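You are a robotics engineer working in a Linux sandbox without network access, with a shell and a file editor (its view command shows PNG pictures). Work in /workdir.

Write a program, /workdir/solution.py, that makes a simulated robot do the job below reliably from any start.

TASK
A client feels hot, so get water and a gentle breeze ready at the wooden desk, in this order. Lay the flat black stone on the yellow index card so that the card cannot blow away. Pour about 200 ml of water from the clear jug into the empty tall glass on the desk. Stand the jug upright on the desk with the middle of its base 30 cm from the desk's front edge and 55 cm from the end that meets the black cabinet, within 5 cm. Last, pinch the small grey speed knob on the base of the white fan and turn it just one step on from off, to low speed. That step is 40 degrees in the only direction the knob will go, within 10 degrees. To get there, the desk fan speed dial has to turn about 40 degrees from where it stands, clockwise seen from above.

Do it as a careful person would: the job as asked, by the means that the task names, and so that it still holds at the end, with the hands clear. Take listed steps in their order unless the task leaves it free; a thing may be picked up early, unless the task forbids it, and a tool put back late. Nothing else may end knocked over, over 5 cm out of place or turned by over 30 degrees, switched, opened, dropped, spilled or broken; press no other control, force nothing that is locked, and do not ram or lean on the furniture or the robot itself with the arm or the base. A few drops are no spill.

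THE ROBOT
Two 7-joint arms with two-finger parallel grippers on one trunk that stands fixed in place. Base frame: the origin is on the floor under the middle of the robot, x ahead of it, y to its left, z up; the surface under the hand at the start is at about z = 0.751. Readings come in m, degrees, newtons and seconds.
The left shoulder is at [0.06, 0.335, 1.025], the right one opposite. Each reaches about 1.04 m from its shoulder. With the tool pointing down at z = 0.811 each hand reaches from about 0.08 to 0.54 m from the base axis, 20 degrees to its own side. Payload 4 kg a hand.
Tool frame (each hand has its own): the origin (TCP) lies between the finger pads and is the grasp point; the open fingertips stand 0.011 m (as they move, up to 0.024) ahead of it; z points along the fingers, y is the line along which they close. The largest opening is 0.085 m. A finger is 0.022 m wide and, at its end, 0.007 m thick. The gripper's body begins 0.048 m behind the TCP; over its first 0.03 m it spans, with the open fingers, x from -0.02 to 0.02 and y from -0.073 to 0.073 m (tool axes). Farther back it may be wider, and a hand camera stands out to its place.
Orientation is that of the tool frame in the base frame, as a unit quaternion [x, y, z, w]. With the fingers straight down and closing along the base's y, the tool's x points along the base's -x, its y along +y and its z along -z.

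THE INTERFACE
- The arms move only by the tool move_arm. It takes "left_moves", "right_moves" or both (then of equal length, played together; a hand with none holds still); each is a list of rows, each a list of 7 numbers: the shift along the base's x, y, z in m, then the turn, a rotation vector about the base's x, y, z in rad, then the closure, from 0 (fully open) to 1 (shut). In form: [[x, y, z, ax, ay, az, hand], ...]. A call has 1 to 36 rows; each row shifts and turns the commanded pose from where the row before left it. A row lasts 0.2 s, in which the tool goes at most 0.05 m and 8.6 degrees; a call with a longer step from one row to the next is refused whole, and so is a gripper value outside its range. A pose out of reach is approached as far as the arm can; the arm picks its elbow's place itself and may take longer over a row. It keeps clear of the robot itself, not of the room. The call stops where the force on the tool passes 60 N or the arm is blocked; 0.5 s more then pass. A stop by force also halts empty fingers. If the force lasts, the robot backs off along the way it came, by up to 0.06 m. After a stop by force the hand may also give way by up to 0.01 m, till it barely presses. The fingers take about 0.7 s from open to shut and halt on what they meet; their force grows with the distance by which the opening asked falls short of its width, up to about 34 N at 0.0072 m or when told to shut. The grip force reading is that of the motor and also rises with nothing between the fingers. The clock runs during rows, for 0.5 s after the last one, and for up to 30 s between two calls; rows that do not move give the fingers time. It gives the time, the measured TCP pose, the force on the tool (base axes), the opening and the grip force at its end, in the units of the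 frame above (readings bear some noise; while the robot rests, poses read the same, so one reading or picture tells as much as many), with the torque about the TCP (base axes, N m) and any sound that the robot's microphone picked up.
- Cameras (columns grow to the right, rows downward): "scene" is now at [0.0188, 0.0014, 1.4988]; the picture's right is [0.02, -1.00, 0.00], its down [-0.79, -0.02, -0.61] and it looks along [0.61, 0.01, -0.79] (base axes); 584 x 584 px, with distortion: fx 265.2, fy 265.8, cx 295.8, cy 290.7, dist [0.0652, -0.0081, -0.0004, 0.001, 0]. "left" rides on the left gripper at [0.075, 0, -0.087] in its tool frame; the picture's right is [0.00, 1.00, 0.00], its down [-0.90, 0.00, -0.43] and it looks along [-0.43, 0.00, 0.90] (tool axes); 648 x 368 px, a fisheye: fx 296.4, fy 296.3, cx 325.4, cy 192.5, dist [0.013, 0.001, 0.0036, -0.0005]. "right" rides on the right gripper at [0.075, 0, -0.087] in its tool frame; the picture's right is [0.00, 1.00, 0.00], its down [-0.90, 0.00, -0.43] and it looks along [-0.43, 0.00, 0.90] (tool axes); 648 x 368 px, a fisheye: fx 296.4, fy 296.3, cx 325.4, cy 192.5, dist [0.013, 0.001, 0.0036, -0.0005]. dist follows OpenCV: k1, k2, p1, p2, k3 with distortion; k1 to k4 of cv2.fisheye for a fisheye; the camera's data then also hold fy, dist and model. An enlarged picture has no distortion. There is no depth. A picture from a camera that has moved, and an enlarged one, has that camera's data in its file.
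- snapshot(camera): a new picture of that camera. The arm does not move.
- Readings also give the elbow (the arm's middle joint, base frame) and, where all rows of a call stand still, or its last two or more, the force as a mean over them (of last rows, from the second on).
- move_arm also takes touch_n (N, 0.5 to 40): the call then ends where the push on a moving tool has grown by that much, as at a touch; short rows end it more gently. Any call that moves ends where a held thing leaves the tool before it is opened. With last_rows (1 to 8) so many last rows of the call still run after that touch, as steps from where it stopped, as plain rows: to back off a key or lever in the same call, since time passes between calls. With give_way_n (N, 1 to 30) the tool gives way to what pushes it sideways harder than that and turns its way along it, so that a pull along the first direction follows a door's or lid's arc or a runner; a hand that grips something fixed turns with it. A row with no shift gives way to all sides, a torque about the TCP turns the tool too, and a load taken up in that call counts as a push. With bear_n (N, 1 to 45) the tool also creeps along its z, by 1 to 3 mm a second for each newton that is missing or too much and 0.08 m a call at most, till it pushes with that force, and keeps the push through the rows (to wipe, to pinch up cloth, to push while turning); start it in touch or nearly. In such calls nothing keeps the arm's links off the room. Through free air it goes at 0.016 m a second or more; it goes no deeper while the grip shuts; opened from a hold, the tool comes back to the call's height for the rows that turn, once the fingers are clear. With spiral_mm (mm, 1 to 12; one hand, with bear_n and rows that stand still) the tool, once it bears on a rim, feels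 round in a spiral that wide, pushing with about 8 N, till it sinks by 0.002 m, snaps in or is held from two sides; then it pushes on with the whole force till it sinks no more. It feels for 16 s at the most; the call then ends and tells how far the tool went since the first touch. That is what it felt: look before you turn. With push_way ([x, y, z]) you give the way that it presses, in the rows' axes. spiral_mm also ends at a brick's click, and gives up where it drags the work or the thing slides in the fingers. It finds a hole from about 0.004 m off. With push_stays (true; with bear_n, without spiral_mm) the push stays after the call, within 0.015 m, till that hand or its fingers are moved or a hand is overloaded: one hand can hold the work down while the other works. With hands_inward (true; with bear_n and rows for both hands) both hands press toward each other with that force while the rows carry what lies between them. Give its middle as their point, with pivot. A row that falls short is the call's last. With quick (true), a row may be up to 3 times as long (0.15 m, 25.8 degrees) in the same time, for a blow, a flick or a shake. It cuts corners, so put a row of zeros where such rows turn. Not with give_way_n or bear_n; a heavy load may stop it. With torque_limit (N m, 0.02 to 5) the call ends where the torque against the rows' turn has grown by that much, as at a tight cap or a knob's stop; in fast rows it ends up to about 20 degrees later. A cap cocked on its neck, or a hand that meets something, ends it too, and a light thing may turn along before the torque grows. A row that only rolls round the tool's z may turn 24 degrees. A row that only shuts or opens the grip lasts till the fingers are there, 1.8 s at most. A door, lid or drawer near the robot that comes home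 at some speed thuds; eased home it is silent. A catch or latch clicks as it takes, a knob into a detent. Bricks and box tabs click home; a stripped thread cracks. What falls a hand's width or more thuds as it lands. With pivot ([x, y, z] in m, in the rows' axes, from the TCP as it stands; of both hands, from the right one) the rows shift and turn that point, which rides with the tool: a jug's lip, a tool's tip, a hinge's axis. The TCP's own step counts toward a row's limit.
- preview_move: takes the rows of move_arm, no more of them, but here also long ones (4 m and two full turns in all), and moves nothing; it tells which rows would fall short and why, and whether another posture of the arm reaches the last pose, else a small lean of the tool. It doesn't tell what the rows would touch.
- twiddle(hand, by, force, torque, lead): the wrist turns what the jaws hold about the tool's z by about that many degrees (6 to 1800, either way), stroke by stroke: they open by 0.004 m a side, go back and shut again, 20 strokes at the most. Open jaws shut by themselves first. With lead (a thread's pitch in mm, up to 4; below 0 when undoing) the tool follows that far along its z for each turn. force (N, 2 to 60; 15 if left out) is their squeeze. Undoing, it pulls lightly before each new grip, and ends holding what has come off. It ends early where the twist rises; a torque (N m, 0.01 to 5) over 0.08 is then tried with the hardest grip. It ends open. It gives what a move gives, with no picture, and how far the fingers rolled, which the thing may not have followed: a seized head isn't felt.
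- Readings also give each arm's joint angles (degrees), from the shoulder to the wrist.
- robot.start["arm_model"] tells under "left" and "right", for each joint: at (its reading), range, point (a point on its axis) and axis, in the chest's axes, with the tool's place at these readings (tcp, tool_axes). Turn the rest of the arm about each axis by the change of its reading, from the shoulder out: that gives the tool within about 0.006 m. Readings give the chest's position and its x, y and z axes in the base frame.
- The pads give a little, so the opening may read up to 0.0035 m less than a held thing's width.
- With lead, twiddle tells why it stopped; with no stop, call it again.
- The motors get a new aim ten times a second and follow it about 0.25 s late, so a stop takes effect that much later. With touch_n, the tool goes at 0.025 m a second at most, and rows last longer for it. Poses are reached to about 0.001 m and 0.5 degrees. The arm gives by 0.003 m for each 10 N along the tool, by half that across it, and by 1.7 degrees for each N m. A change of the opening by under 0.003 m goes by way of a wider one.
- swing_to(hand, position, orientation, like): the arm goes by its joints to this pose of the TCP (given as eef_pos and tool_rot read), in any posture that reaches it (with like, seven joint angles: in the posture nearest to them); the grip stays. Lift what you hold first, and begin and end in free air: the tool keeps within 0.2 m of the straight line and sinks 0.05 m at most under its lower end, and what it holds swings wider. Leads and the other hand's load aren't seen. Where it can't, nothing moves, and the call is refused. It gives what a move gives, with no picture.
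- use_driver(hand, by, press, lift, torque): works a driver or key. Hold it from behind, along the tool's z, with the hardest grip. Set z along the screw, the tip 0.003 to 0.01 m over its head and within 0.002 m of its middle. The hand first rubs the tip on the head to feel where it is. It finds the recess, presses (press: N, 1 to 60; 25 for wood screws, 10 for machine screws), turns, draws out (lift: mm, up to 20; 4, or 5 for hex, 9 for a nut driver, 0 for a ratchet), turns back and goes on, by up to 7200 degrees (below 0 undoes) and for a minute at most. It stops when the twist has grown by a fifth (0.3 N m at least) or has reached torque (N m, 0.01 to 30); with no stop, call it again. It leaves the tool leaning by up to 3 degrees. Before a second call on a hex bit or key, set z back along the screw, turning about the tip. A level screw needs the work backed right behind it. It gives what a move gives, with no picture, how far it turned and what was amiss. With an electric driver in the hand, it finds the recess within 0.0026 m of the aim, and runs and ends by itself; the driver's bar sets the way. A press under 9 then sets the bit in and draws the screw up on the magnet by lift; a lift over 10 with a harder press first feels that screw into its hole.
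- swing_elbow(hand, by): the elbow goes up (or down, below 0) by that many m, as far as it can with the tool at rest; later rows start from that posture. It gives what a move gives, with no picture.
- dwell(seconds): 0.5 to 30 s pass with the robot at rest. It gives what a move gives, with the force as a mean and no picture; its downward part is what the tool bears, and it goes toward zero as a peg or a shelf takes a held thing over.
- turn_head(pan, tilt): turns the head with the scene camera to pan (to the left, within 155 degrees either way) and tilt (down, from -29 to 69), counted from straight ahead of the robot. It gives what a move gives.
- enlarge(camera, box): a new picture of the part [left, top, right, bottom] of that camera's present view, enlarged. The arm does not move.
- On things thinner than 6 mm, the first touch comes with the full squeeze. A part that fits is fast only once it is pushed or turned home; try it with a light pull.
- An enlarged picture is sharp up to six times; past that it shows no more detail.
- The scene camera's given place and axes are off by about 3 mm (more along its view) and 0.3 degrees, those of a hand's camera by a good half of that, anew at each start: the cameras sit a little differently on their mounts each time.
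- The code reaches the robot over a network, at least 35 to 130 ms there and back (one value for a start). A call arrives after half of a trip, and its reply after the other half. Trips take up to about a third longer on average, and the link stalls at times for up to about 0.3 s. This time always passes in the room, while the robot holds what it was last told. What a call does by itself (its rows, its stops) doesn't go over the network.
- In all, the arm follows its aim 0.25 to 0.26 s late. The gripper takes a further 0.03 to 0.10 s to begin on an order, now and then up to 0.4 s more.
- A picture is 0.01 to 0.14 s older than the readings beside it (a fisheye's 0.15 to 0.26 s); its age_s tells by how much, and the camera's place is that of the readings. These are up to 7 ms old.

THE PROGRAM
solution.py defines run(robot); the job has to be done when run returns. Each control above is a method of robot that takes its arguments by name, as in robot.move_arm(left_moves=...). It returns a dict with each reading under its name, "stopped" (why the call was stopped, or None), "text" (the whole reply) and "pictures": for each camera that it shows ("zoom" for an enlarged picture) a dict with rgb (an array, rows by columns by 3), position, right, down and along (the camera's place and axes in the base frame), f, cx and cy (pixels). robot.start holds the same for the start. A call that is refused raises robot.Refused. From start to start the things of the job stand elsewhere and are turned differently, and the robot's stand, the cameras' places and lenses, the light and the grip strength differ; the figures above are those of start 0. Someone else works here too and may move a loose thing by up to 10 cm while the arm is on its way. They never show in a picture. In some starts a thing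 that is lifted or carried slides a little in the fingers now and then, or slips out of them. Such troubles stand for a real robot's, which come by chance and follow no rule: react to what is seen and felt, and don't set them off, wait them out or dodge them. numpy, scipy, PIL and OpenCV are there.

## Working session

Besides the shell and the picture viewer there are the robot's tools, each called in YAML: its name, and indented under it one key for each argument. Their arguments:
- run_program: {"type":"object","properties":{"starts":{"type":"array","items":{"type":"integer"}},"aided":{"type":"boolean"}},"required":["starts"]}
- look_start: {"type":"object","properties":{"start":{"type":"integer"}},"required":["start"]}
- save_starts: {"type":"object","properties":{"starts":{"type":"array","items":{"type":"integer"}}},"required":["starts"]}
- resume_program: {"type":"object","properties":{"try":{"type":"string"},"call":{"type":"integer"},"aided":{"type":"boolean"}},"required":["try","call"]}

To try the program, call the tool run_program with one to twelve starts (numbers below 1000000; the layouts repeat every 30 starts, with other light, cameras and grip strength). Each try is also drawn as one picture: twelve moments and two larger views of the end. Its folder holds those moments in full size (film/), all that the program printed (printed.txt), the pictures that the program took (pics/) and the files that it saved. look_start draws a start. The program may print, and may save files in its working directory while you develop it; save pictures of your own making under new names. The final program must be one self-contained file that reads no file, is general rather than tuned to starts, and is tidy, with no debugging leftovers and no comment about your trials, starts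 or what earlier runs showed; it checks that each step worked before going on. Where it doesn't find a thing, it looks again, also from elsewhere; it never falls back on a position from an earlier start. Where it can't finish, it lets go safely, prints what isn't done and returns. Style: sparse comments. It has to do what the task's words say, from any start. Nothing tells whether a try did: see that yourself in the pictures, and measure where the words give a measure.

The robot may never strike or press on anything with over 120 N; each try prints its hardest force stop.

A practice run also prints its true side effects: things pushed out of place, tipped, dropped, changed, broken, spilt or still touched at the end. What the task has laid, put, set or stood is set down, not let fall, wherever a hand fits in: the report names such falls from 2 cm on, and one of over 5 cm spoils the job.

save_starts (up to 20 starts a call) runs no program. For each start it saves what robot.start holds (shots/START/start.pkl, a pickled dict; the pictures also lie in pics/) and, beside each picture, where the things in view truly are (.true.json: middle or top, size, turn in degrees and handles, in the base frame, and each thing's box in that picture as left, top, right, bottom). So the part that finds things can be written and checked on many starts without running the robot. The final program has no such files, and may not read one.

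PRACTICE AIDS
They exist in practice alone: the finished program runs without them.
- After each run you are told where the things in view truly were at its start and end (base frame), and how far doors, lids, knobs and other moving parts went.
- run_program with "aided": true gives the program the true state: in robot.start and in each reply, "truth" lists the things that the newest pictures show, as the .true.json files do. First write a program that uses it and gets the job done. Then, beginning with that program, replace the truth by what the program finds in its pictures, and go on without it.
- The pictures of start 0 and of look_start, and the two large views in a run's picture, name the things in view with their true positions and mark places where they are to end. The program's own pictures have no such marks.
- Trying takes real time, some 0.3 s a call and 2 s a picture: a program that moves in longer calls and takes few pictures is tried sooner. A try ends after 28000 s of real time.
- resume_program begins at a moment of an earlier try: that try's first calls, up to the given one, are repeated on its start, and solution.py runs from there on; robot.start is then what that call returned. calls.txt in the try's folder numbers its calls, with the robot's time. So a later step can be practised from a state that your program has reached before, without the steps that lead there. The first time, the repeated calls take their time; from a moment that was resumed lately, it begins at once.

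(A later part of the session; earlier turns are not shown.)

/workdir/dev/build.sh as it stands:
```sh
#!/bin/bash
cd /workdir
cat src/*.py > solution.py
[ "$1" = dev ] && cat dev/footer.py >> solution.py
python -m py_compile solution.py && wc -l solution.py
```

```bash
cd /workdir; cat src/e_job.py | tail -n +331; cat dev/footer.py
```

```text
        self.hangs_true(way)
        for _ in range(3):
            way = self.carry(JUG, way, targets)
            if self.hangs_true(way):
                break
        self.set_down(JUG, way)

    def move_jug(self, targets):
        ways = self.plan_taking(JUG, rim_grips(), [self.things[JUG]], may_drag=True)
        way = self.plan_putting(JUG, ways, targets).best('move the jug')
        self.take(JUG, way)
        self.put_jug(way, targets)

    def nudge_card(self):
        """Slides the card a little if it covers the jug's place. Tells whether it did."""
        card, arm = self.things[CARD], self.left
        slides = np.concatenate([np.zeros((1, 2)), ring(0.025, 0)[::2, :2], ring(0.04, 0)[::2, :2]])
        gaps = off_card(card, self.goal + LEEWAY - slides[:, None]).max(1)
        room = self.room()(carried(shift(*slides.T) @ card, CARD.points)).min(1)
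        merit = np.minimum(gaps, 0.08) - 0.1 * norm(slides, axis=1) - (room < min(room[0], 0.015))
        if self.nudged or gaps[0] > 0.06 or merit.argmax() == 0:
            return False
        slide = slides[merit.argmax()]
        heading, pitch = combinations(np.arange(0, 360, 30), [90, 75])
        ways = Ways(arm, self.room(), origin=card, rise=0.0, jaws=[0.002])
        ways.branch(grip=shift(z=0.002) @ aimed(heading, pitch) @ shift(z=-0.024), price=(90 - pitch) / 50)
        ways.enter(reaching(card, ways.each)[0])
        ways.follow(lambda each: reaching(card, each) + reaching(shift(*slide) @ card, each)[::-1])
        way = ways.best('slide the card')
        self.hover(CARD, way)
        for _ in range(3):  # the card follows the fingers only part of the way
            rest = spot(way.origin) + slide - spot(self.things[CARD])
            if not 0.008 < norm(rest) < 0.042:
                break
            arm.go(shift(z=0.015) @ self.things[CARD] @ way.grip, SLOW)
            if arm.go(shift(z=-0.025) @ arm.aim, 0.01, touch=2):
                raise Failed('the fingers did not meet the card')
            self.nudged = True
            arm.wipe(rest)
            arm.go(arm.aim @ shift(z=-0.08), SLOW)
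            self.stayed(CARD, self.eyes.snapshot('left'), 0.04)
        return True

    # The steps

    def lay_stone(self):
        stone, card = self.locate(STONE), self.locate(CARD)
        if off_card(card, spot(stone)) < -0.018:
            return True
        if self.nudge_card():
            return False
        ways = self.plan_taking(STONE, stone_grips(), [stone])
        way = self.plan_putting(STONE, ways, self.card_targets()).best('lay the stone on the card')
        self.take(STONE, way)
        for _ in range(3):
            way, card = self.carry(STONE, way, self.card_targets()), self.things[CARD]
            if self.stayed(CARD, self.eyes.snapshot('left'), 0.03):
                break
        way.target = shift(*(spot(self.things[CARD]) - spot(card))) @ way.target
        self.set_down(STONE, way)
        return False

    def pour(self):
        if self.poured > 0.9 * WANTED_ML:
            return True
        jug = self.locate(JUG)
        self.locate(GLASS)
        ways = self.plan_pouring(self.plan_taking(JUG, handle_grips(), [jug]))
        if ways.costs().min() > 0.7:
            targets = self.pouring_stands()
            if ways.costs().min() > targets['price'].min() + 0.5:
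                self.move_jug(targets)
                return False
        way = ways.best('pour')
        self.take(JUG, way)
        try:
            self.fill(way)
        finally:
            if self.left.holds():
                targets = self.free_targets()
                if self.poured > 0.9 * WANTED_ML:
                    targets = joined(self.goal_targets(), dict(targets, price=targets['price'] + 1.5))
                self.put_jug(way, targets)
        return False

    def pouring_stands(self):
        """Poses for the jug, priced by how well the hand can take it there by the handle and pour."""
        targets = self.free_targets()
        ways = self.plan_pouring(self.plan_taking(JUG, handle_grips(), targets['target']))
        later = 5 + abs(wrapped(heading_of(targets['target']) + 130)) / 60
        np.minimum.at(later, ways.each.which, ways.costs())
        return dict(targets, price=targets['price'] + later)

    def fill(self, way):
        arm = self.left
        for _ in range(3):
            way.heading = self.plan_pouring(self.plan_holding(JUG, way)).best('pour').heading
            arm.go(tilting(self.things[GLASS], way)[0], SLOW)
            if self.stayed(GLASS, self.eyes.close_up(centre_of(GLASS, spot(self.things[GLASS])), 0.16), 0.015):
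                break
        glass = self.things[GLASS]
        try:
            for pose in tilting(glass, way)[1:]:
                arm.go(pose, 0.05)
            self.dose(way)
        finally:
            if arm.holds():
                for pose in tilting(glass, way)[::-1]:
                    arm.go(pose, 0.05)

    def watch_spout(self, way):
        """Corrects the grip and tells whether the jug showed. The glass has to be where it was."""
        picture = self.eyes.close_up(place(self.left.aim @ inv(way.grip) @ LIP) + (0, 0, 0.02), 0.13)
        if not self.stayed(GLASS, picture, 0.012):
            raise Failed('the glass has been moved')
        return self.regrip(way, way.grip, picture) is not None

    def dose(self, way):
        """Tilts the jug step by step until it has lost the weight of the water wanted."""
        arm = self.left

        def tilt_by(degrees, up=0.02):
            tilt = tilt_of(arm.aim @ inv(way.grip)) + degrees
            if tilt > 88:
                raise Failed('no more water comes out of the jug')
            arm.go(pouring(self.things[GLASS], way, tilt, up=up) @ way.grip, 0.04)

        if not self.watch_spout(way):
            self.failed.append(way.heading)
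            raise Failed("the jug's spout is out of sight")
        full = arm.weigh(20) + self.poured * NEWTONS_PER_ML
        step = 2.5
        for _ in range(3):
            while self.poured < 0.95 * WANTED_ML:
                tilt_by(step)
                before, self.poured = self.poured, (full - arm.weigh(4)) / NEWTONS_PER_ML
                still_to_come = 0.5 * max(self.poured - before, 0)
                step = np.clip(0.5 * (WANTED_ML - self.poured - still_to_come) / ML_PER_DEGREE, 0.1, 2.5)
                if self.poured < 0.8 * WANTED_ML:
                    self.watch_spout(way)
            tilt_by(-8, up=0.03)
            self.poured = (full - arm.weigh(10)) / NEWTONS_PER_ML
            if self.poured > 0.92 * WANTED_ML:
                break
            step = 8 + 0.5 * (WANTED_ML - self.poured) / ML_PER_DEGREE
        print(f'Poured about {self.poured:.0f} ml.')

    def stand_jug(self):
        if norm(spot(self.locate(JUG)) - self.goal) < 0.041:
            return True
        self.locate(GLASS)
        self.move_jug(self.goal_targets())
        return False

    def set_fan(self):
        arm, near = self.right, spot(self.locate(FAN)) - 0.07 * self.desk.inward
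        picture = self.eyes.close_up(centre_of(KNOB, near), 0.075)
        knob = picture.find(KNOB, near, 0.045)
        mark = None if knob is None else picture.find(MARK, spot(knob), 0.022)
        if mark is None:
            raise Failed("the fan's knob is not to be seen")
        if self.knob_off is None:
            self.knob_off = heading_of(mark)
        missing = KNOB_STEP - wrapped(self.knob_off - heading_of(mark), 180)
        if abs(missing) < 5:
            return True

        def route(knob, way):
            start, end = (standing(*spot(knob), way.heading + share * missing) for share in (0.5, -0.5))
            return reaching(start, way)[1:] + reaching(end, way)[:0:-1]

        ways = Ways(arm, self.room(self.desk, FAN), rise=0.0)
        heading, pitch = combinations([0, 6, -6], [34, 37])
        ways.branch(heading=heading, grip=shift(0.002, 0, 0.039) @ aimed(0, pitch) @ shift(0.011, 0, -0.022),
                    price=abs(heading) / 30 + (pitch - 34) / 20)
        ways.enter(route(knob, ways.each)[0])
        ways.follow(lambda each: [shift(z=0.1) @ route(knob, each)[0] @ shift(z=-0.04)] + route(knob, each))
        way = ways.best("reach the fan's knob")
        arm.open(0.047)
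        arm.swing(way.entry, way.like)
        arm.go(shift(z=0.1) @ route(knob, way)[0] @ shift(z=-0.04))
        arm.go(route(knob, way)[0])
        knob = self.eyes.glance(KNOB, spot(knob), 0.03, self.eyes.snapshot('right'))
        if knob is None:
            raise Failed("the fan's knob is out of sight")
        before, at, turned, after = route(knob, way)
        arm.go(before)
        arm.feel_to(at)
        arm.pinch(0.024, 0.036)
        arm.go(turned, 0.06)
        arm.open(0.047)
        arm.go(after, SLOW)
        arm.go(shift(z=0.1) @ after @ shift(z=-0.04))
        return False

    def finish(self, step):
        """Repeats a step until it finds its work done. The hands end clear either way."""
        for _ in range(12):
            try:
                self.clear()
                if step():
                    return True
            except (Failed, self.left.robot.Refused) as trouble:
                print(f'Trouble: {trouble}.')
        with suppress(Failed):
            self.clear()
        return False


def run(robot):
    job = Job(robot)
    steps = [(job.survey, 'looking over the desk'), (job.lay_stone, 'laying the stone on the card'),
             (job.pour, 'pouring the water'), (job.stand_jug, 'standing the jug in its place'),
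             (job.set_fan, 'setting the fan to low')]
    for index, (step, _) in enumerate(steps):
        if not job.finish(step):
            print('Not done:', '; '.join(name for _, name in steps[index:]))
            return
    print('All done.')


import pickle, time, sys
class Timed:
    def __init__(s, r):
        s.r = r; s.start = r.start; s.Refused = r.Refused; s.log = []; s.clock = r.start.get('clock', 0)
    def __getattr__(s, n):
        f = getattr(s.r, n)
        def g(**k):
            fr = sys._getframe(1); where = []
            while fr and len(where) < 6:
                where.append(fr.f_code.co_name); fr = fr.f_back
            t = time.time(); o = f(**k)
            c = o.get('clock', s.clock)
            s.log.append((n, k, {a: v for a, v in o.items() if a != 'pictures'}, time.time() - t, c - s.clock, where)); s.clock = c
            return o
        return g
_best = Ways.best
def best(s, purpose):
    s.keep(1); e = s.each
    print(f'[{len(LOG.log)}]', purpose, round(s.costs()[0], 2), 'price', e.price[0].round(2), e.strain[0].round(2),
          *[f'{k}={getattr(e,k)[0]:.2f}' for k in ('heading', 'rise', 'height') if hasattr(e, k)],
          *(['drag', spot(e.drag[0]).round(3)] if hasattr(e, 'drag') else []),
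          *(['target', spot(e.target[0]).round(3), round(heading_of(e.target[0]))] if hasattr(e, 'target') else []))
    return _best(s, purpose)
Ways.best = best
_find = Picture.find
def find(s, thing, near, reach, hidden=0.0):
    score, pose = s.matches(thing, near, reach, 2 if reach > 0.05 else 1)[0]
    print(f'[{len(LOG.log)}]   see', thing.name, s.camera, round(float(score), 2), spot(pose).round(4), round(heading_of(pose), 1))
    return pose if score > thing.enough * (1 - hidden) else None
Picture.find = find
_held = Picture.find_held_jug
def held(s, expected, tool):
    seen = _held(s, expected, tool)
    if seen is None: print(f'[{len(LOG.log)}]   held jug not seen', s.camera)
    else:
        sc = s.scorer(JUG, place(seen @ shift(z=0.209)))(seen[None])[0]
        print(f'[{len(LOG.log)}]   held {s.camera} {sc:.2f} tilt {tilt_of(expected):.0f} -> {tilt_of(seen):.0f} foot', (1000 * (place(seen) - place(expected))).round())
    return seen
Picture.find_held_jug = held
_true = Job.hangs_true
def hangs_true(s, way):
    if not way.rise: s.eyes.snapshot('left')
    return _true(s, way)
Job.hangs_true = hangs_true
_run = run
def run(robot):
    global LOG
    LOG = Timed(robot)
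    try:
        _run(LOG)
    finally:
        pickle.dump(LOG.log, open('log.pkl', 'wb'))
        print('cpu', time.process_time(), 'clock', LOG.clock)
```

```bash
cd /workdir; bash dev/build.sh dev; cp -r src src_v3; python -c "import solution"
```

```text
1216 solution.py
```

run_program:
  starts: [48,76,64,31,73,47,72,62,41,66,34,38]
  aided: true

```text
start 48: the program ran to its end; ended at 469 s after 205 calls; force stops 0; side effects: none; picture: runs/012_start48/film.png
truly, at the start (base frame, m): spa stone middle [0.344, -0.015, 0.761], turned 125.0 degrees; index card middle [0.656, 0.082, 0.752], turned -119.0 degrees; water jug middle [0.844, 0.048, 0.856], turned -154.0 degrees; tall glass middle [0.474, -0.244, 0.83], turned -173.0 degrees; desk top [0.77, 0.297, 0.751], turned -90.0 degrees; desk fan speed dial middle [0.815, -0.26, 0.798], turned to 0.0 degrees (shut 0.0, open 120.0); tissue middle [0.61, -0.335, 0.805]
truly, at the end (base frame, m): spa stone middle [0.664, 0.095, 0.763], turned 103.0 degrees; index card middle [0.656, 0.082, 0.752], turned -119.0 degrees; water jug middle [0.548, 0.067, 0.856], turned 40.0 degrees; tall glass middle [0.474, -0.244, 0.83], turned -173.0 degrees; desk top [0.77, 0.297, 0.751], turned -90.0 degrees; desk fan speed dial middle [0.815, -0.26, 0.798], turned to 43.0 degrees (shut 0.0, open 120.0)
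truly, parts that move: desk fan speed dial turns from 0 (shut) to 120 (open) degrees: 0 at the start, 0 to 43 on the way, 43 at the end; metronome catch slides from 0 (shut) to 28 (open) mm: 28 at the start, 28 to 28 on the way, 28 at the end; winding key turns from 0 (shut) to 360 (open) degrees: 0 at the start, 0 to 0 on the way, 0 at the end; metronome rod turns from -34 (shut) to 34 (open) degrees: -0 at the start, -0 to -0 on the way, -0 at the end; dial turns from 0 (shut) to 355 (open) degrees: 0 at the start, 0 to 0 on the way, 0 at the end; rating slider slides from 0 (shut) to 200 (open) mm: 140 at the start, 140 to 140 on the way, 140 at the end; metronome weight slides from -30 (shut) to 28 (open) mm: -0 at the start, -0 to -0 on the way, -0 at the end; desk fan vanes turns from 0 (shut) to 180 (open) degrees: 0 at the start, 0 to 20530 on the way, 20530 at the end
.   -0.  ] rise=0.00 height=0.04 target [0.525 0.162] -40
[73]   held scene 0.80 tilt 0 -> 3 foot [10. -6. -6.]
[73] set the jug down 0.61 price 0.52 [ 0.   0.   0.   0.3  0.   0.   0.  -0. ] rise=0.00 height=0.04 target [0.525 0.162] -40
[77]   held scene 0.76 tilt 0 -> 3 foot [13. -1. -3.]
[106]   see jug scene 0.81 [0.5457 0.1685] -42.1
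[107]   see glass scene 0.95 [ 0.477  -0.2467] 0.0
[107] pour 0.42 price 0.14 [0.   0.   0.   0.43 0.   0.27 0.   0.13] heading=-140.00 rise=0.10 height=0.04 drag [0. 0.]
[111]   see jug left 0.61 [0.5392 0.1684] -40.0
[119] pour 0.33 price 0.11 [0.   0.   0.   0.37 0.   0.28 0.   0.05] heading=-140.00 rise=0.10 height=0.04
[122]   see glass scene 0.94 [ 0.4772 -0.2467] 0.0
[125]   see glass scene 0.94 [ 0.477  -0.2468] 0.0
[125]   held scene 0.84 tilt 57 -> 57 foot [-0. -5. -0.]
[129]   see glass scene 0.93 [ 0.4774 -0.2467] 0.0
[129]   held scene 0.87 tilt 59 -> 59 foot [ 3. -2.  3.]
[132]   see glass scene 0.86 [ 0.477  -0.2465] 0.0
[132]   held scene 0.86 tilt 62 -> 62 foot [-1.  2. -1.]
[135]   see glass scene 0.86 [ 0.4776 -0.2466] 0.0
[135]   held scene 0.84 tilt 64 -> 64 foot [-4.  0. -5.]
[138]   see glass scene 0.85 [ 0.4771 -0.2468] 0.0
[138]   held scene 0.81 tilt 66 -> 66 foot [ -6.   4. -10.]
[141]   see glass scene 0.82 [ 0.4767 -0.2466] 0.0
[141]   held scene 0.82 tilt 68 -> 68 foot [-1. -0. -4.]
[144]   see glass scene 0.92 [ 0.4772 -0.2467] 0.0
[144]   held scene 0.73 tilt 70 -> 70 foot [ 16. -11.  12.]
Poured about 190 ml.
[156]   held scene 0.95 tilt 25 -> 25 foot [-1.  0.  2.]
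[156] set the jug down 0.1 price 0.09 [ 0.    0.    0.    0.11  0.    0.    0.   -0.  ] rise=0.10 height=0.04 target [0.534 0.033] -140
[159]   held scene 0.94 tilt 0 -> 9 foot [  9.  21. -16.]
[159] set the jug down 0.06 price 0.04 [ 0.    0.    0.    0.12  0.    0.    0.   -0.  ] rise=0.10 height=0.04 target [0.532 0.042] -140
[162]   held scene 0.95 tilt 0 -> 3 foot [ 2.  7. -4.]
[186]   see jug scene 0.93 [0.5332 0.0493] -139.2
[187]   see fan scene 0.74 [ 0.8869 -0.2645] 0.0
[188]   see knob scene 0.65 [ 0.8168 -0.2629] 0.0
[188]   see mark scene 0.73 [ 0.8319 -0.2643] -1.0
[188] reach the fan's knob 0.33 price 0.06 [ 0.    0.    0.    0.4   0.    0.    0.34 -0.  ] heading=0.00 rise=0.00
[194]   see knob right 0.7 [ 0.8138 -0.2628] 0.0
[204]   see fan scene 0.74 [ 0.8869 -0.2643] 0.0
[205]   see knob scene 0.65 [ 0.8166 -0.2627] 0.0
[205]   see mark scene 0.74 [ 0.8293 -0.271 ] 139.8
All done.
cpu 74.343319983 clock 468.1

start 76: the program ran to its end; ended at 595 s after 251 calls; force stops 0; side effects: none; picture: runs/012_start76/film.png
truly, at the start (base frame, m): spa stone middle [0.238, 0.107, 0.761], turned -5.0 degrees; index card middle [0.664, 0.188, 0.752], turned 105.0 degrees; water jug middle [0.839, 0.033, 0.856], turned -172.0 degrees; tall glass middle [0.283, -0.215, 0.83], turned -94.0 degrees; desk top [0.72, 0.297, 0.751], turned -90.0 degrees; desk fan speed dial middle [0.765, -0.26, 0.798], turned to 0.0 degrees (shut 0.0, open 120.0)
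truly, at the end (base frame, m): spa stone middle [0.663, 0.189, 0.763], turned 131.0 degrees; index card middle [0.663, 0.188, 0.752], turned 105.0 degrees; water jug middle [0.527, 0.057, 0.856], turned 20.0 degrees; tall glass middle [0.283, -0.215, 0.83], turned -94.0 degrees; desk top [0.72, 0.297, 0.751], turned -90.0 degrees; desk fan speed dial middle [0.765, -0.26, 0.798], turned to 44.9 degrees (shut 0.0, open 120.0)
truly, parts that move: desk fan speed dial turns from 0 (shut) to 120 (open) degrees: 0 at the start, 0 to 44.9 on the way, 44.9 at the end; metronome catch slides from 0 (shut) to 28 (open) mm: 28 at the start, 28 to 28 on the way, 28 at the end; metronome rod turns from -34 (shut) to 34 (open) degrees: -0 at the start, -0 to -0 on the way, -0 at the end; metronome weight slides from -30 (shut) to 28 (open) mm: -0 at the start, -0 to -0 on the way, -0 at the end; winding key turns from 0 (shut) to 360 (open) degrees: 0 at the start, 0 to 0 on the way, 0 at the end; rating slider slides from 0 (shut) to 200 (open) mm: 140 at the start, 140 to 140 on the way, 140 at the end; dial turns from 0 (shut) to 355 (open) degrees: 0 at the start, 0 to 0 on the way, 0 at the end; desk fan vanes turns from 0 (shut) to 180 (open) degrees: 0 at the start, 0 to 18911.3 on the way, 18911.3 at the end
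in arccos
  return np.degrees(np.arccos(pose[2, 2]))
[124]   held scene 0.86 tilt nan -> 4 foot [14. -7. -6.]
[124] set the jug down 1.05 price 0.39 [ 0.    0.    0.    0.34  0.    0.74  0.   -0.  ] rise=0.00 height=0.04 target [ 0.595 -0.003] -60
[128]   held scene 0.84 tilt 0 -> 1 foot [ 3. -4. -3.]
[157]   see jug scene 0.88 [ 0.609  -0.0069] -57.6
[158]   see glass scene 0.97 [ 0.2834 -0.2081] 0.0
[158] pour 0.37 price 0.15 [0.   0.2  0.   0.35 0.   0.   0.16 0.15] heading=-160.00 rise=0.10 height=0.04 drag [0. 0.]
[162]   see jug left 0.64 [ 0.6116 -0.014 ] -59.9
[170] pour 0.26 price 0.12 [0.   0.19 0.   0.29 0.   0.   0.   0.15] heading=-160.00 rise=0.10 height=0.04
[173]   see glass scene 0.95 [ 0.2835 -0.2081] 0.0
[176]   see glass scene 0.94 [ 0.2835 -0.2083] 0.0
[176]   held scene 0.92 tilt 57 -> 58 foot [-0.  8. -2.]
[180]   see glass scene 0.85 [ 0.284  -0.2082] 0.0
[180]   held scene 0.93 tilt 60 -> 60 foot [-1.  1. -2.]
[183]   see glass scene 0.83 [ 0.2841 -0.2083] 0.0
[183]   held scene 0.91 tilt 62 -> 62 foot [ 0. -0. -1.]
[186]   see glass scene 0.86 [ 0.284  -0.2084] 0.0
[186]   held scene 0.87 tilt 64 -> 64 foot [ 0. -2. -1.]
[189]   see glass scene 0.81 [ 0.2839 -0.2083] 0.0
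[189]   held scene 0.83 tilt 67 -> 67 foot [-1. -1.  0.]
[192]   see glass scene 0.81 [ 0.2839 -0.2081] 0.0
[192]   held scene 0.83 tilt 69 -> 69 foot [-1.  1. -1.]
[195]   see glass scene 0.83 [ 0.2839 -0.2082] 0.0
[195]   held scene 0.84 tilt 71 -> 71 foot [-1.  2.  1.]
Poured about 196 ml.
[209]   held scene 0.97 tilt 25 -> 18 foot [-17.  -2.   7.]
[209] set the jug down 0.19 price 0.04 [ 0.    0.    0.    0.38  0.    0.    0.   -0.  ] rise=0.10 height=0.04 target [0.505 0.057] -160
[212]   held scene 0.85 tilt 0 -> 5 foot [10.  7. -6.]
[212] set the jug down 0.17 price 0.03 [ 0.    0.    0.    0.38  0.    0.    0.   -0.  ] rise=0.10 height=0.04 target [0.505 0.057] -160
[215]   held scene 0.82 tilt 0 -> 2 foot [0. 8. 0.]
[232]   see jug scene 0.94 [0.5032 0.0565] -160.8
[233]   see fan scene 0.75 [ 0.8319 -0.2504] 0.0
[234]   see knob scene 0.64 [ 0.7616 -0.249 ] 0.0
[234]   see mark scene 0.77 [ 0.7768 -0.2506] -0.3
[234] reach the fan's knob 0.22 price 0.06 [ 0.   0.   0.   0.4  0.   0.   0.  -0. ] heading=0.00 rise=0.00
[240]   see knob right 0.69 [ 0.766  -0.2629] 0.0
[250]   see fan scene 0.75 [ 0.8318 -0.2504] 0.0
[251]   see knob scene 0.64 [ 0.7617 -0.2489] 0.0
[251]   see mark scene 0.76 [ 0.7739 -0.2576] 138.1
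All done.
cpu 134.157861882 clock 594.4

start 64: the program ran to its end; ended at 548 s after 219 calls; force stops 0; side effects: none; picture: runs/012_start64/film.png
truly, at the start (base frame, m): spa stone middle [0.337, 0.251, 0.761], turned -172.0 degrees; index card middle [0.57, -0.018, 0.752], turned -82.0 degrees; water jug middle [0.928, 0.061, 0.856], turned -19.0 degrees; tall glass middle [0.401, -0.326, 0.83], turned -117.0 degrees; desk top [0.72, 0.247, 0.751], turned -90.0 degrees; desk fan speed dial middle [0.765, -0.31, 0.798], turned to 0.0 degrees (shut 0.0, open 120.0); tissue middle [0.559, -0.385, 0.805]; metronome weight middle [0.782, 0.22, 0.898], slid to -0.0 (shut -0.03, open 0.028); glass coaster middle [0.54, -0.2, 0.755], turned -90.0 degrees; desk fan vanes middle [0.793, -0.31, 1.016], turned to 0.0 degrees (shut 0.0, open 180.0); open tissue box middle [0.555, -0.385, 0.786], turned -87.0 degrees
truly, at the end (base frame, m): spa stone middle [0.591, -0.048, 0.763], turned -114.0 degrees; index card middle [0.587, -0.022, 0.752], turned -83.0 degrees; water jug middle [0.505, 0.006, 0.856], turned 18.0 degrees; tall glass middle [0.401, -0.326, 0.83], turned -117.0 degrees; desk top [0.72, 0.247, 0.751], turned -90.0 degrees; desk fan speed dial middle [0.765, -0.31, 0.798], turned to 42.4 degrees (shut 0.0, open 120.0)
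truly, parts that move: desk fan speed dial turns from 0 (shut) to 120 (open) degrees: 0 at the start, 0 to 42.4 on the way, 42.4 at the end; metronome weight slides from -30 (shut) to 28 (open) mm: -0 at the start, -0 to -0 on the way, -0 at the end; desk fan vanes turns from 0 (shut) to 180 (open) degrees: 0 at the start, 0 to 18127.2 on the way, 18127.2 at the end; metronome catch slides from 0 (shut) to 28 (open) mm: 28 at the start, 28 to 28 on the way, 28 at the end; winding key turns from 0 (shut) to 360 (open) degrees: 0 at the start, 0 to 0 on the way, 0 at the end; metronome rod turns from -34 (shut) to 34 (open) degrees: -0 at the start, -0 to -0 on the way, -0 at the end; rating slider slides from 0 (shut) to 200 (open) mm: 140 at the start, 140 to 140 on the way, 140 at the end; red tapping pad slides from 0 (shut) to 6 (open) mm: -0 at the start, -0 to -0 on the way, -0 at the end
4028 -0.3189] 0.0
[95] move the jug 2.51 price 1.63 [0.   0.2  0.02 0.41 0.   0.16 0.09 0.8 ] rise=0.00 height=0.04 drag [-0.193  0.   ] target [0.535 0.182] -180
[99]   see jug left 0.7 [0.9067 0.0696] 160.5
[108]   held jug not seen scene
[108] set the jug down 1.06 price 0.98 [ 0.    0.2   0.03  0.09  0.    0.17  0.   -0.  ] rise=0.00 height=0.04 target [0.535 0.182] -180
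[112]   held jug not seen scene
[129]   see jug scene 0.82 [0.5442 0.1833] 178.1
[130]   see glass scene 0.98 [ 0.4029 -0.319 ] 0.0
[130] pour 1.0 price 0.52 [0.   0.   0.   0.44 0.   0.02 0.49 0.22] heading=-150.00 rise=0.10 height=0.12 drag [0. 0.]
[134]   see jug left 0.72 [0.5443 0.1776] 178.5
[142] pour 0.22 price 0.09 [0.   0.   0.   0.29 0.   0.02 0.   0.22] heading=-150.00 rise=0.10 height=0.12
[144]   see glass scene 0.98 [ 0.4028 -0.319 ] 0.0
[147]   see glass scene 0.97 [ 0.4028 -0.3191] 0.0
[147]   held scene 0.71 tilt 57 -> 60 foot [ 6.  8. -2.]
[151]   see glass scene 0.97 [ 0.4028 -0.319 ] 0.0
[151]   held scene 0.71 tilt 62 -> 62 foot [-0. -2. -2.]
[154]   see glass scene 0.97 [ 0.4028 -0.319 ] 0.0
[154]   held scene 0.67 tilt 65 -> 64 foot [ 2. -2. -2.]
[157]   see glass scene 0.96 [ 0.4026 -0.319 ] 0.0
[157]   held scene 0.67 tilt 67 -> 67 foot [-0. -0. -0.]
[160]   see glass scene 0.94 [ 0.4029 -0.3192] 0.0
[160]   held scene 0.65 tilt 69 -> 69 foot [ 0. -1.  3.]
[163]   see glass scene 0.88 [ 0.4026 -0.3191] 0.0
[163]   held scene 0.68 tilt 71 -> 71 foot [ 0. -0. -1.]
Poured about 193 ml.
[177]   held scene 0.64 tilt 25 -> 14 foot [-28. -10.  16.]
[177] set the jug down 0.09 price 0.06 [ 0.    0.    0.    0.16  0.    0.    0.   -0.  ] rise=0.10 height=0.12 target [0.482 0.002] -160
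[180]   held scene 0.85 tilt 0 -> 6 foot [12.  6. -8.]
[180] set the jug down 0.07 price 0.04 [ 0.    0.    0.    0.17  0.    0.    0.   -0.  ] rise=0.10 height=0.12 target [0.482 0.002] -160
[183]   held scene 0.80 tilt 0 -> 1 foot [1. 3. 1.]
[200]   see jug scene 0.95 [0.4833 0.0048] -163.0
[201]   see fan scene 0.77 [ 0.834 -0.303] 0.0
[202]   see knob scene 0.66 [ 0.7639 -0.3002] 0.0
[202]   see mark scene 0.68 [ 0.777  -0.3029] -0.8
[202] reach the fan's knob 0.22 price 0.06 [ 0.    0.    0.    0.4   0.    0.    0.08 -0.  ] heading=0.00 rise=0.00
[208]   see knob right 0.58 [ 0.763  -0.3082] 0.0
[218]   see fan scene 0.77 [ 0.8339 -0.3028] 0.0
[219]   see knob scene 0.66 [ 0.764  -0.3001] 0.0
[219]   see mark scene 0.68 [ 0.7746 -0.3092] 139.5
All done.
cpu 120.026820059 clock 547.2

start 31: the program ran to its end; ended at 472 s after 211 calls; force stops 0; side effects: none; picture: runs/012_start31/film.png
truly, at the start (base frame, m): spa stone middle [0.393, 0.172, 0.761], turned 93.0 degrees; index card middle [0.585, 0.235, 0.752], turned 66.0 degrees; water jug middle [0.928, 0.092, 0.856], turned 172.0 degrees; tall glass middle [0.432, -0.087, 0.83], turned -45.0 degrees; desk top [0.77, 0.347, 0.751], turned -90.0 degrees; desk fan speed dial middle [0.815, -0.21, 0.798], turned to 0.0 degrees (shut 0.0, open 120.0); tissue middle [0.61, -0.285, 0.805]; open tissue box middle [0.605, -0.285, 0.786], turned -87.0 degrees; glass coaster middle [0.59, -0.1, 0.755], turned -90.0 degrees; desk fan vanes middle [0.843, -0.21, 1.016], turned to 0.0 degrees (shut 0.0, open 180.0)
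truly, at the end (base frame, m): spa stone middle [0.585, 0.232, 0.763], turned 125.0 degrees; index card middle [0.585, 0.235, 0.752], turned 66.0 degrees; water jug middle [0.568, 0.128, 0.856], turned 44.0 degrees; tall glass middle [0.432, -0.087, 0.83], turned -45.0 degrees; desk top [0.77, 0.347, 0.751], turned -90.0 degrees; desk fan speed dial middle [0.815, -0.21, 0.798], turned to 43.0 degrees (shut 0.0, open 120.0)
truly, parts that move: desk fan speed dial turns from 0 (shut) to 120 (open) degrees: 0 at the start, 0 to 43 on the way, 43 at the end; desk fan vanes turns from 0 (shut) to 180 (open) degrees: 0 at the start, 0 to 18860.7 on the way, 18860.7 at the end; rating slider slides from 0 (shut) to 200 (open) mm: 140 at the start, 140 to 140 on the way, 140 at the end; metronome catch slides from 0 (shut) to 28 (open) mm: 28 at the start, 28 to 28 on the way, 28 at the end; metronome rod turns from -34 (shut) to 34 (open) degrees: -0 at the start, -0 to -0 on the way, -0 at the end; winding key turns from 0 (shut) to 360 (open) degrees: 0 at the start, 0 to 0 on the way, 0 at the end; dial turns from 0 (shut) to 355 (open) degrees: 0 at the start, 0 to 0 on the way, 0 at the end; metronome weight slides from -30 (shut) to 28 (open) mm: -0 at the start, -0 to -0 on the way, -0 at the end
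   0.07  0.35  0.    0.    0.   -0.  ] heading=-160.00 rise=0.10 height=0.04 drag [0. 0.]
[101]   see jug left 0.43 [ 0.6263 -0.0054] 120.5
[109] pour 0.25 price 0.15 [0.   0.   0.08 0.3  0.   0.   0.   0.  ] heading=-160.00 rise=0.10 height=0.04
[112]   see glass scene 0.96 [ 0.4286 -0.0849] 0.0
[115]   see glass scene 0.9 [ 0.4287 -0.085 ] 0.0
[115]   held scene 0.94 tilt 57 -> 54 foot [-11.   7.  -9.]
[119]   see glass scene 0.83 [ 0.4287 -0.0851] 0.0
[119]   held scene 0.92 tilt 56 -> 56 foot [-1.  1. -1.]
[122]   see glass scene 0.82 [ 0.4286 -0.085 ] 0.0
[122]   held scene 0.91 tilt 58 -> 57 foot [-4.  1. -1.]
[125]   see glass scene 0.84 [ 0.4289 -0.085 ] 0.0
[125]   held scene 0.91 tilt 60 -> 59 foot [-1. -1. -1.]
[128]   see glass scene 0.82 [ 0.4286 -0.0851] 0.0
[128]   held scene 0.89 tilt 62 -> 61 foot [-1. -1. -1.]
[131]   see glass scene 0.8 [ 0.4284 -0.085 ] 0.0
[131]   held scene 0.89 tilt 64 -> 64 foot [ 1. -1. -2.]
[134]   see glass scene 0.82 [ 0.4287 -0.085 ] 0.0
[134]   held scene 0.86 tilt 67 -> 67 foot [ 5. -3.  0.]
[137]   see glass scene 0.8 [ 0.4288 -0.0849] 0.0
[137]   held scene 0.88 tilt 70 -> 69 foot [-4.  2. -2.]
[140]   see glass scene 0.81 [ 0.4287 -0.0849] 0.0
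[140]   held scene 0.89 tilt 70 -> 70 foot [-2.  2. -1.]
[143]   see glass scene 0.8 [ 0.4285 -0.0849] 0.0
[143]   held scene 0.91 tilt 71 -> 71 foot [-1.  1. -1.]
Poured about 202 ml.
[155]   held scene 0.85 tilt 25 -> 18 foot [-22.   8.   7.]
[155] set the jug down 0.11 price 0.05 [ 0.    0.    0.    0.25  0.    0.    0.   -0.  ] rise=0.10 height=0.04 target [0.55  0.102] -140
solution.py:60: RuntimeWarning: invalid value encountered in arccos
  return np.degrees(np.arccos(pose[2, 2]))
[158]   held scene 0.91 tilt nan -> 7 foot [ 13.  15. -12.]
[158] set the jug down 0.1 price 0.04 [ 0.    0.    0.    0.25  0.    0.    0.   -0.  ] rise=0.10 height=0.04 target [0.55  0.102] -140
[161]   held scene 0.88 tilt 0 -> 3 foot [ 3.  9. -3.]
[192]   see jug scene 0.96 [0.5457 0.1105] -137.9
[193]   see fan scene 0.71 [ 0.8768 -0.2057] 0.0
[194]   see knob scene 0.7 [ 0.8056 -0.2042] 0.0
[194]   see mark scene 0.7 [ 0.8195 -0.2053] 0.3
[194] reach the fan's knob 0.21 price 0.06 [ 0.   0.   0.   0.4  0.   0.   0.  -0. ] heading=0.00 rise=0.00
[200]   see knob right 0.59 [ 0.8152 -0.2087] 0.0
[210]   see fan scene 0.71 [ 0.8767 -0.2057] 0.0
[211]   see knob scene 0.69 [ 0.8059 -0.204 ] 0.0
[211]   see mark scene 0.67 [ 0.817  -0.2117] 138.1
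All done.
cpu 71.0804387 clock 471.3

start 73: the program ran to its end; ended at 535 s after 228 calls; force stops 0; side effects: none; picture: runs/012_start73/film.png
truly, at the start (base frame, m): spa stone middle [0.452, 0.289, 0.761], turned -117.0 degrees; index card middle [0.524, 0.091, 0.752], turned 7.0 degrees; water jug middle [0.708, 0.089, 0.856], turned -132.0 degrees; tall glass middle [0.271, 0.044, 0.83], turned -132.0 degrees; desk top [0.72, 0.297, 0.751], turned -90.0 degrees; desk fan speed dial middle [0.765, -0.26, 0.798], turned to 0.0 degrees (shut 0.0, open 120.0); tissue middle [0.56, -0.335, 0.805]; desk fan vanes middle [0.793, -0.26, 1.016], turned to 0.0 degrees (shut 0.0, open 180.0); glass coaster middle [0.54, -0.15, 0.755], turned -90.0 degrees; open tissue box middle [0.555, -0.335, 0.786], turned -87.0 degrees
truly, at the end (base frame, m): spa stone middle [0.552, 0.126, 0.763], turned 155.0 degrees; index card middle [0.526, 0.123, 0.752], turned 6.0 degrees; water jug middle [0.533, 0.039, 0.856], turned 39.0 degrees; tall glass middle [0.271, 0.044, 0.83], turned -132.0 degrees; desk top [0.72, 0.297, 0.751], turned -90.0 degrees; desk fan speed dial middle [0.765, -0.26, 0.798], turned to 42.8 degrees (shut 0.0, open 120.0)
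truly, parts that move: desk fan speed dial turns from 0 (shut) to 120 (open) degrees: 0 at the start, 0 to 42.8 on the way, 42.8 at the end; desk fan vanes turns from 0 (shut) to 180 (open) degrees: 0 at the start, 0 to 20226.5 on the way, 20226.5 at the end; metronome weight slides from -30 (shut) to 28 (open) mm: -0 at the start, -0 to -0 on the way, -0 at the end; metronome catch slides from 0 (shut) to 28 (open) mm: 28 at the start, 28 to 28 on the way, 28 at the end; metronome rod turns from -34 (shut) to 34 (open) degrees: -0 at the start, -0 to -0 on the way, -0 at the end; winding key turns from 0 (shut) to 360 (open) degrees: 0 at the start, 0 to 0 on the way, 0 at the end; rating slider slides from 0 (shut) to 200 (open) mm: 140 at the start, 140 to 140 on the way, 140 at the end; dial turns from 0 (shut) to 355 (open) degrees: 0 at the start, 0 to 0 on the way, 0 at the end
]   see jug scene 0.96 [ 0.597  -0.0134] -59.8
[121]   see glass scene 0.99 [0.2701 0.0427] 0.0
[121] pour 0.36 price 0.17 [ 0.    0.17  0.    0.37  0.    0.02  0.14 -0.  ] heading=-210.00 rise=0.10 height=0.04 drag [0. 0.]
[125]   see jug left 0.63 [ 0.5989 -0.0129] -61.2
[133] pour 0.29 price 0.14 [0.   0.2  0.   0.34 0.   0.   0.   0.  ] heading=-200.00 rise=0.10 height=0.04
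[136]   see glass scene 0.98 [0.2703 0.0427] 0.0
[139]   see glass scene 0.98 [0.2702 0.0427] 0.0
[139]   held scene 0.97 tilt 57 -> 53 foot [-7.  7. -4.]
[143]   see glass scene 0.9 [0.2708 0.0423] 0.0
[143]   held scene 0.98 tilt 56 -> 55 foot [-1.  2. -2.]
[146]   see glass scene 0.92 [0.2709 0.0425] 0.0
[146]   held scene 0.98 tilt 57 -> 57 foot [-1.  1. -1.]
[149]   see glass scene 0.89 [0.2708 0.0423] 0.0
[149]   held scene 0.98 tilt 60 -> 59 foot [-2.  1. -2.]
[152]   see glass scene 0.9 [0.2707 0.0423] 0.0
[152]   held scene 0.98 tilt 61 -> 61 foot [ 0. -1. -0.]
[155]   see glass scene 0.89 [0.2707 0.0424] 0.0
[155]   held scene 0.97 tilt 64 -> 64 foot [ 0.  0. -1.]
[158]   see glass scene 0.92 [0.2705 0.0423] 0.0
[158]   held scene 0.97 tilt 66 -> 66 foot [-1.  0. -1.]
[161]   see glass scene 0.89 [0.2706 0.0423] 0.0
[161]   held scene 0.96 tilt 68 -> 68 foot [ 1. -0. -0.]
[164]   see glass scene 0.9 [0.2706 0.0428] 0.0
[164]   held scene 0.96 tilt 70 -> 70 foot [-1.  2. -2.]
[167]   see glass scene 0.91 [0.2705 0.0424] 0.0
[167]   held scene 0.96 tilt 71 -> 71 foot [ 0.  0. -0.]
Poured about 199 ml.
[179]   held scene 0.96 tilt 25 -> 27 foot [ 8.  8. -3.]
[179] set the jug down 0.26 price 0.08 [ 0.    0.14  0.    0.38  0.    0.    0.09 -0.  ] rise=0.10 height=0.04 target [0.505 0.014] -140
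[182]   held scene 0.96 tilt 0 -> 10 foot [ 13.  25. -17.]
[182] set the jug down 0.34 price 0.06 [ 0.    0.24  0.    0.39  0.    0.    0.27 -0.  ] rise=0.10 height=0.04 target [0.518 0.017] -140
[185]   held scene 0.95 tilt 0 -> 1 foot [ 3.  3. -2.]
[209]   see jug scene 0.99 [0.5128 0.0225] -142.2
[210]   see fan scene 0.72 [ 0.8306 -0.2617] 0.0
[211]   see knob scene 0.68 [ 0.7608 -0.2598] 0.0
[211]   see mark scene 0.68 [ 0.7744 -0.2618] -0.4
[211] reach the fan's knob 0.22 price 0.06 [ 0.   0.   0.   0.4  0.   0.   0.  -0. ] heading=0.00 rise=0.00
[217]   see knob right 0.6 [ 0.7641 -0.262 ] 0.0
[227]   see fan scene 0.72 [ 0.8313 -0.2617] 0.0
[228]   see knob scene 0.68 [ 0.7608 -0.2597] 0.0
[228]   see mark scene 0.68 [ 0.772  -0.2681] 139.4
All done.
cpu 72.565337775 clock 534.1

start 47: the program ran to its end; ended at 562 s after 247 calls; force stops 0; side effects: none; picture: runs/012_start47/film.png
truly, at the start (base frame, m): spa stone middle [0.361, -0.004, 0.761], turned 177.0 degrees; index card middle [0.545, 0.022, 0.752], turned -111.0 degrees; water jug middle [0.887, 0.069, 0.856], turned -79.0 degrees; tall glass middle [0.411, -0.213, 0.83], turned -83.0 degrees; desk top [0.77, 0.297, 0.751], turned -90.0 degrees; desk fan speed dial middle [0.815, -0.26, 0.798], turned to 0.0 degrees (shut 0.0, open 120.0); tissue middle [0.61, -0.335, 0.805]; open tissue box middle [0.605, -0.335, 0.786], turned -87.0 degrees
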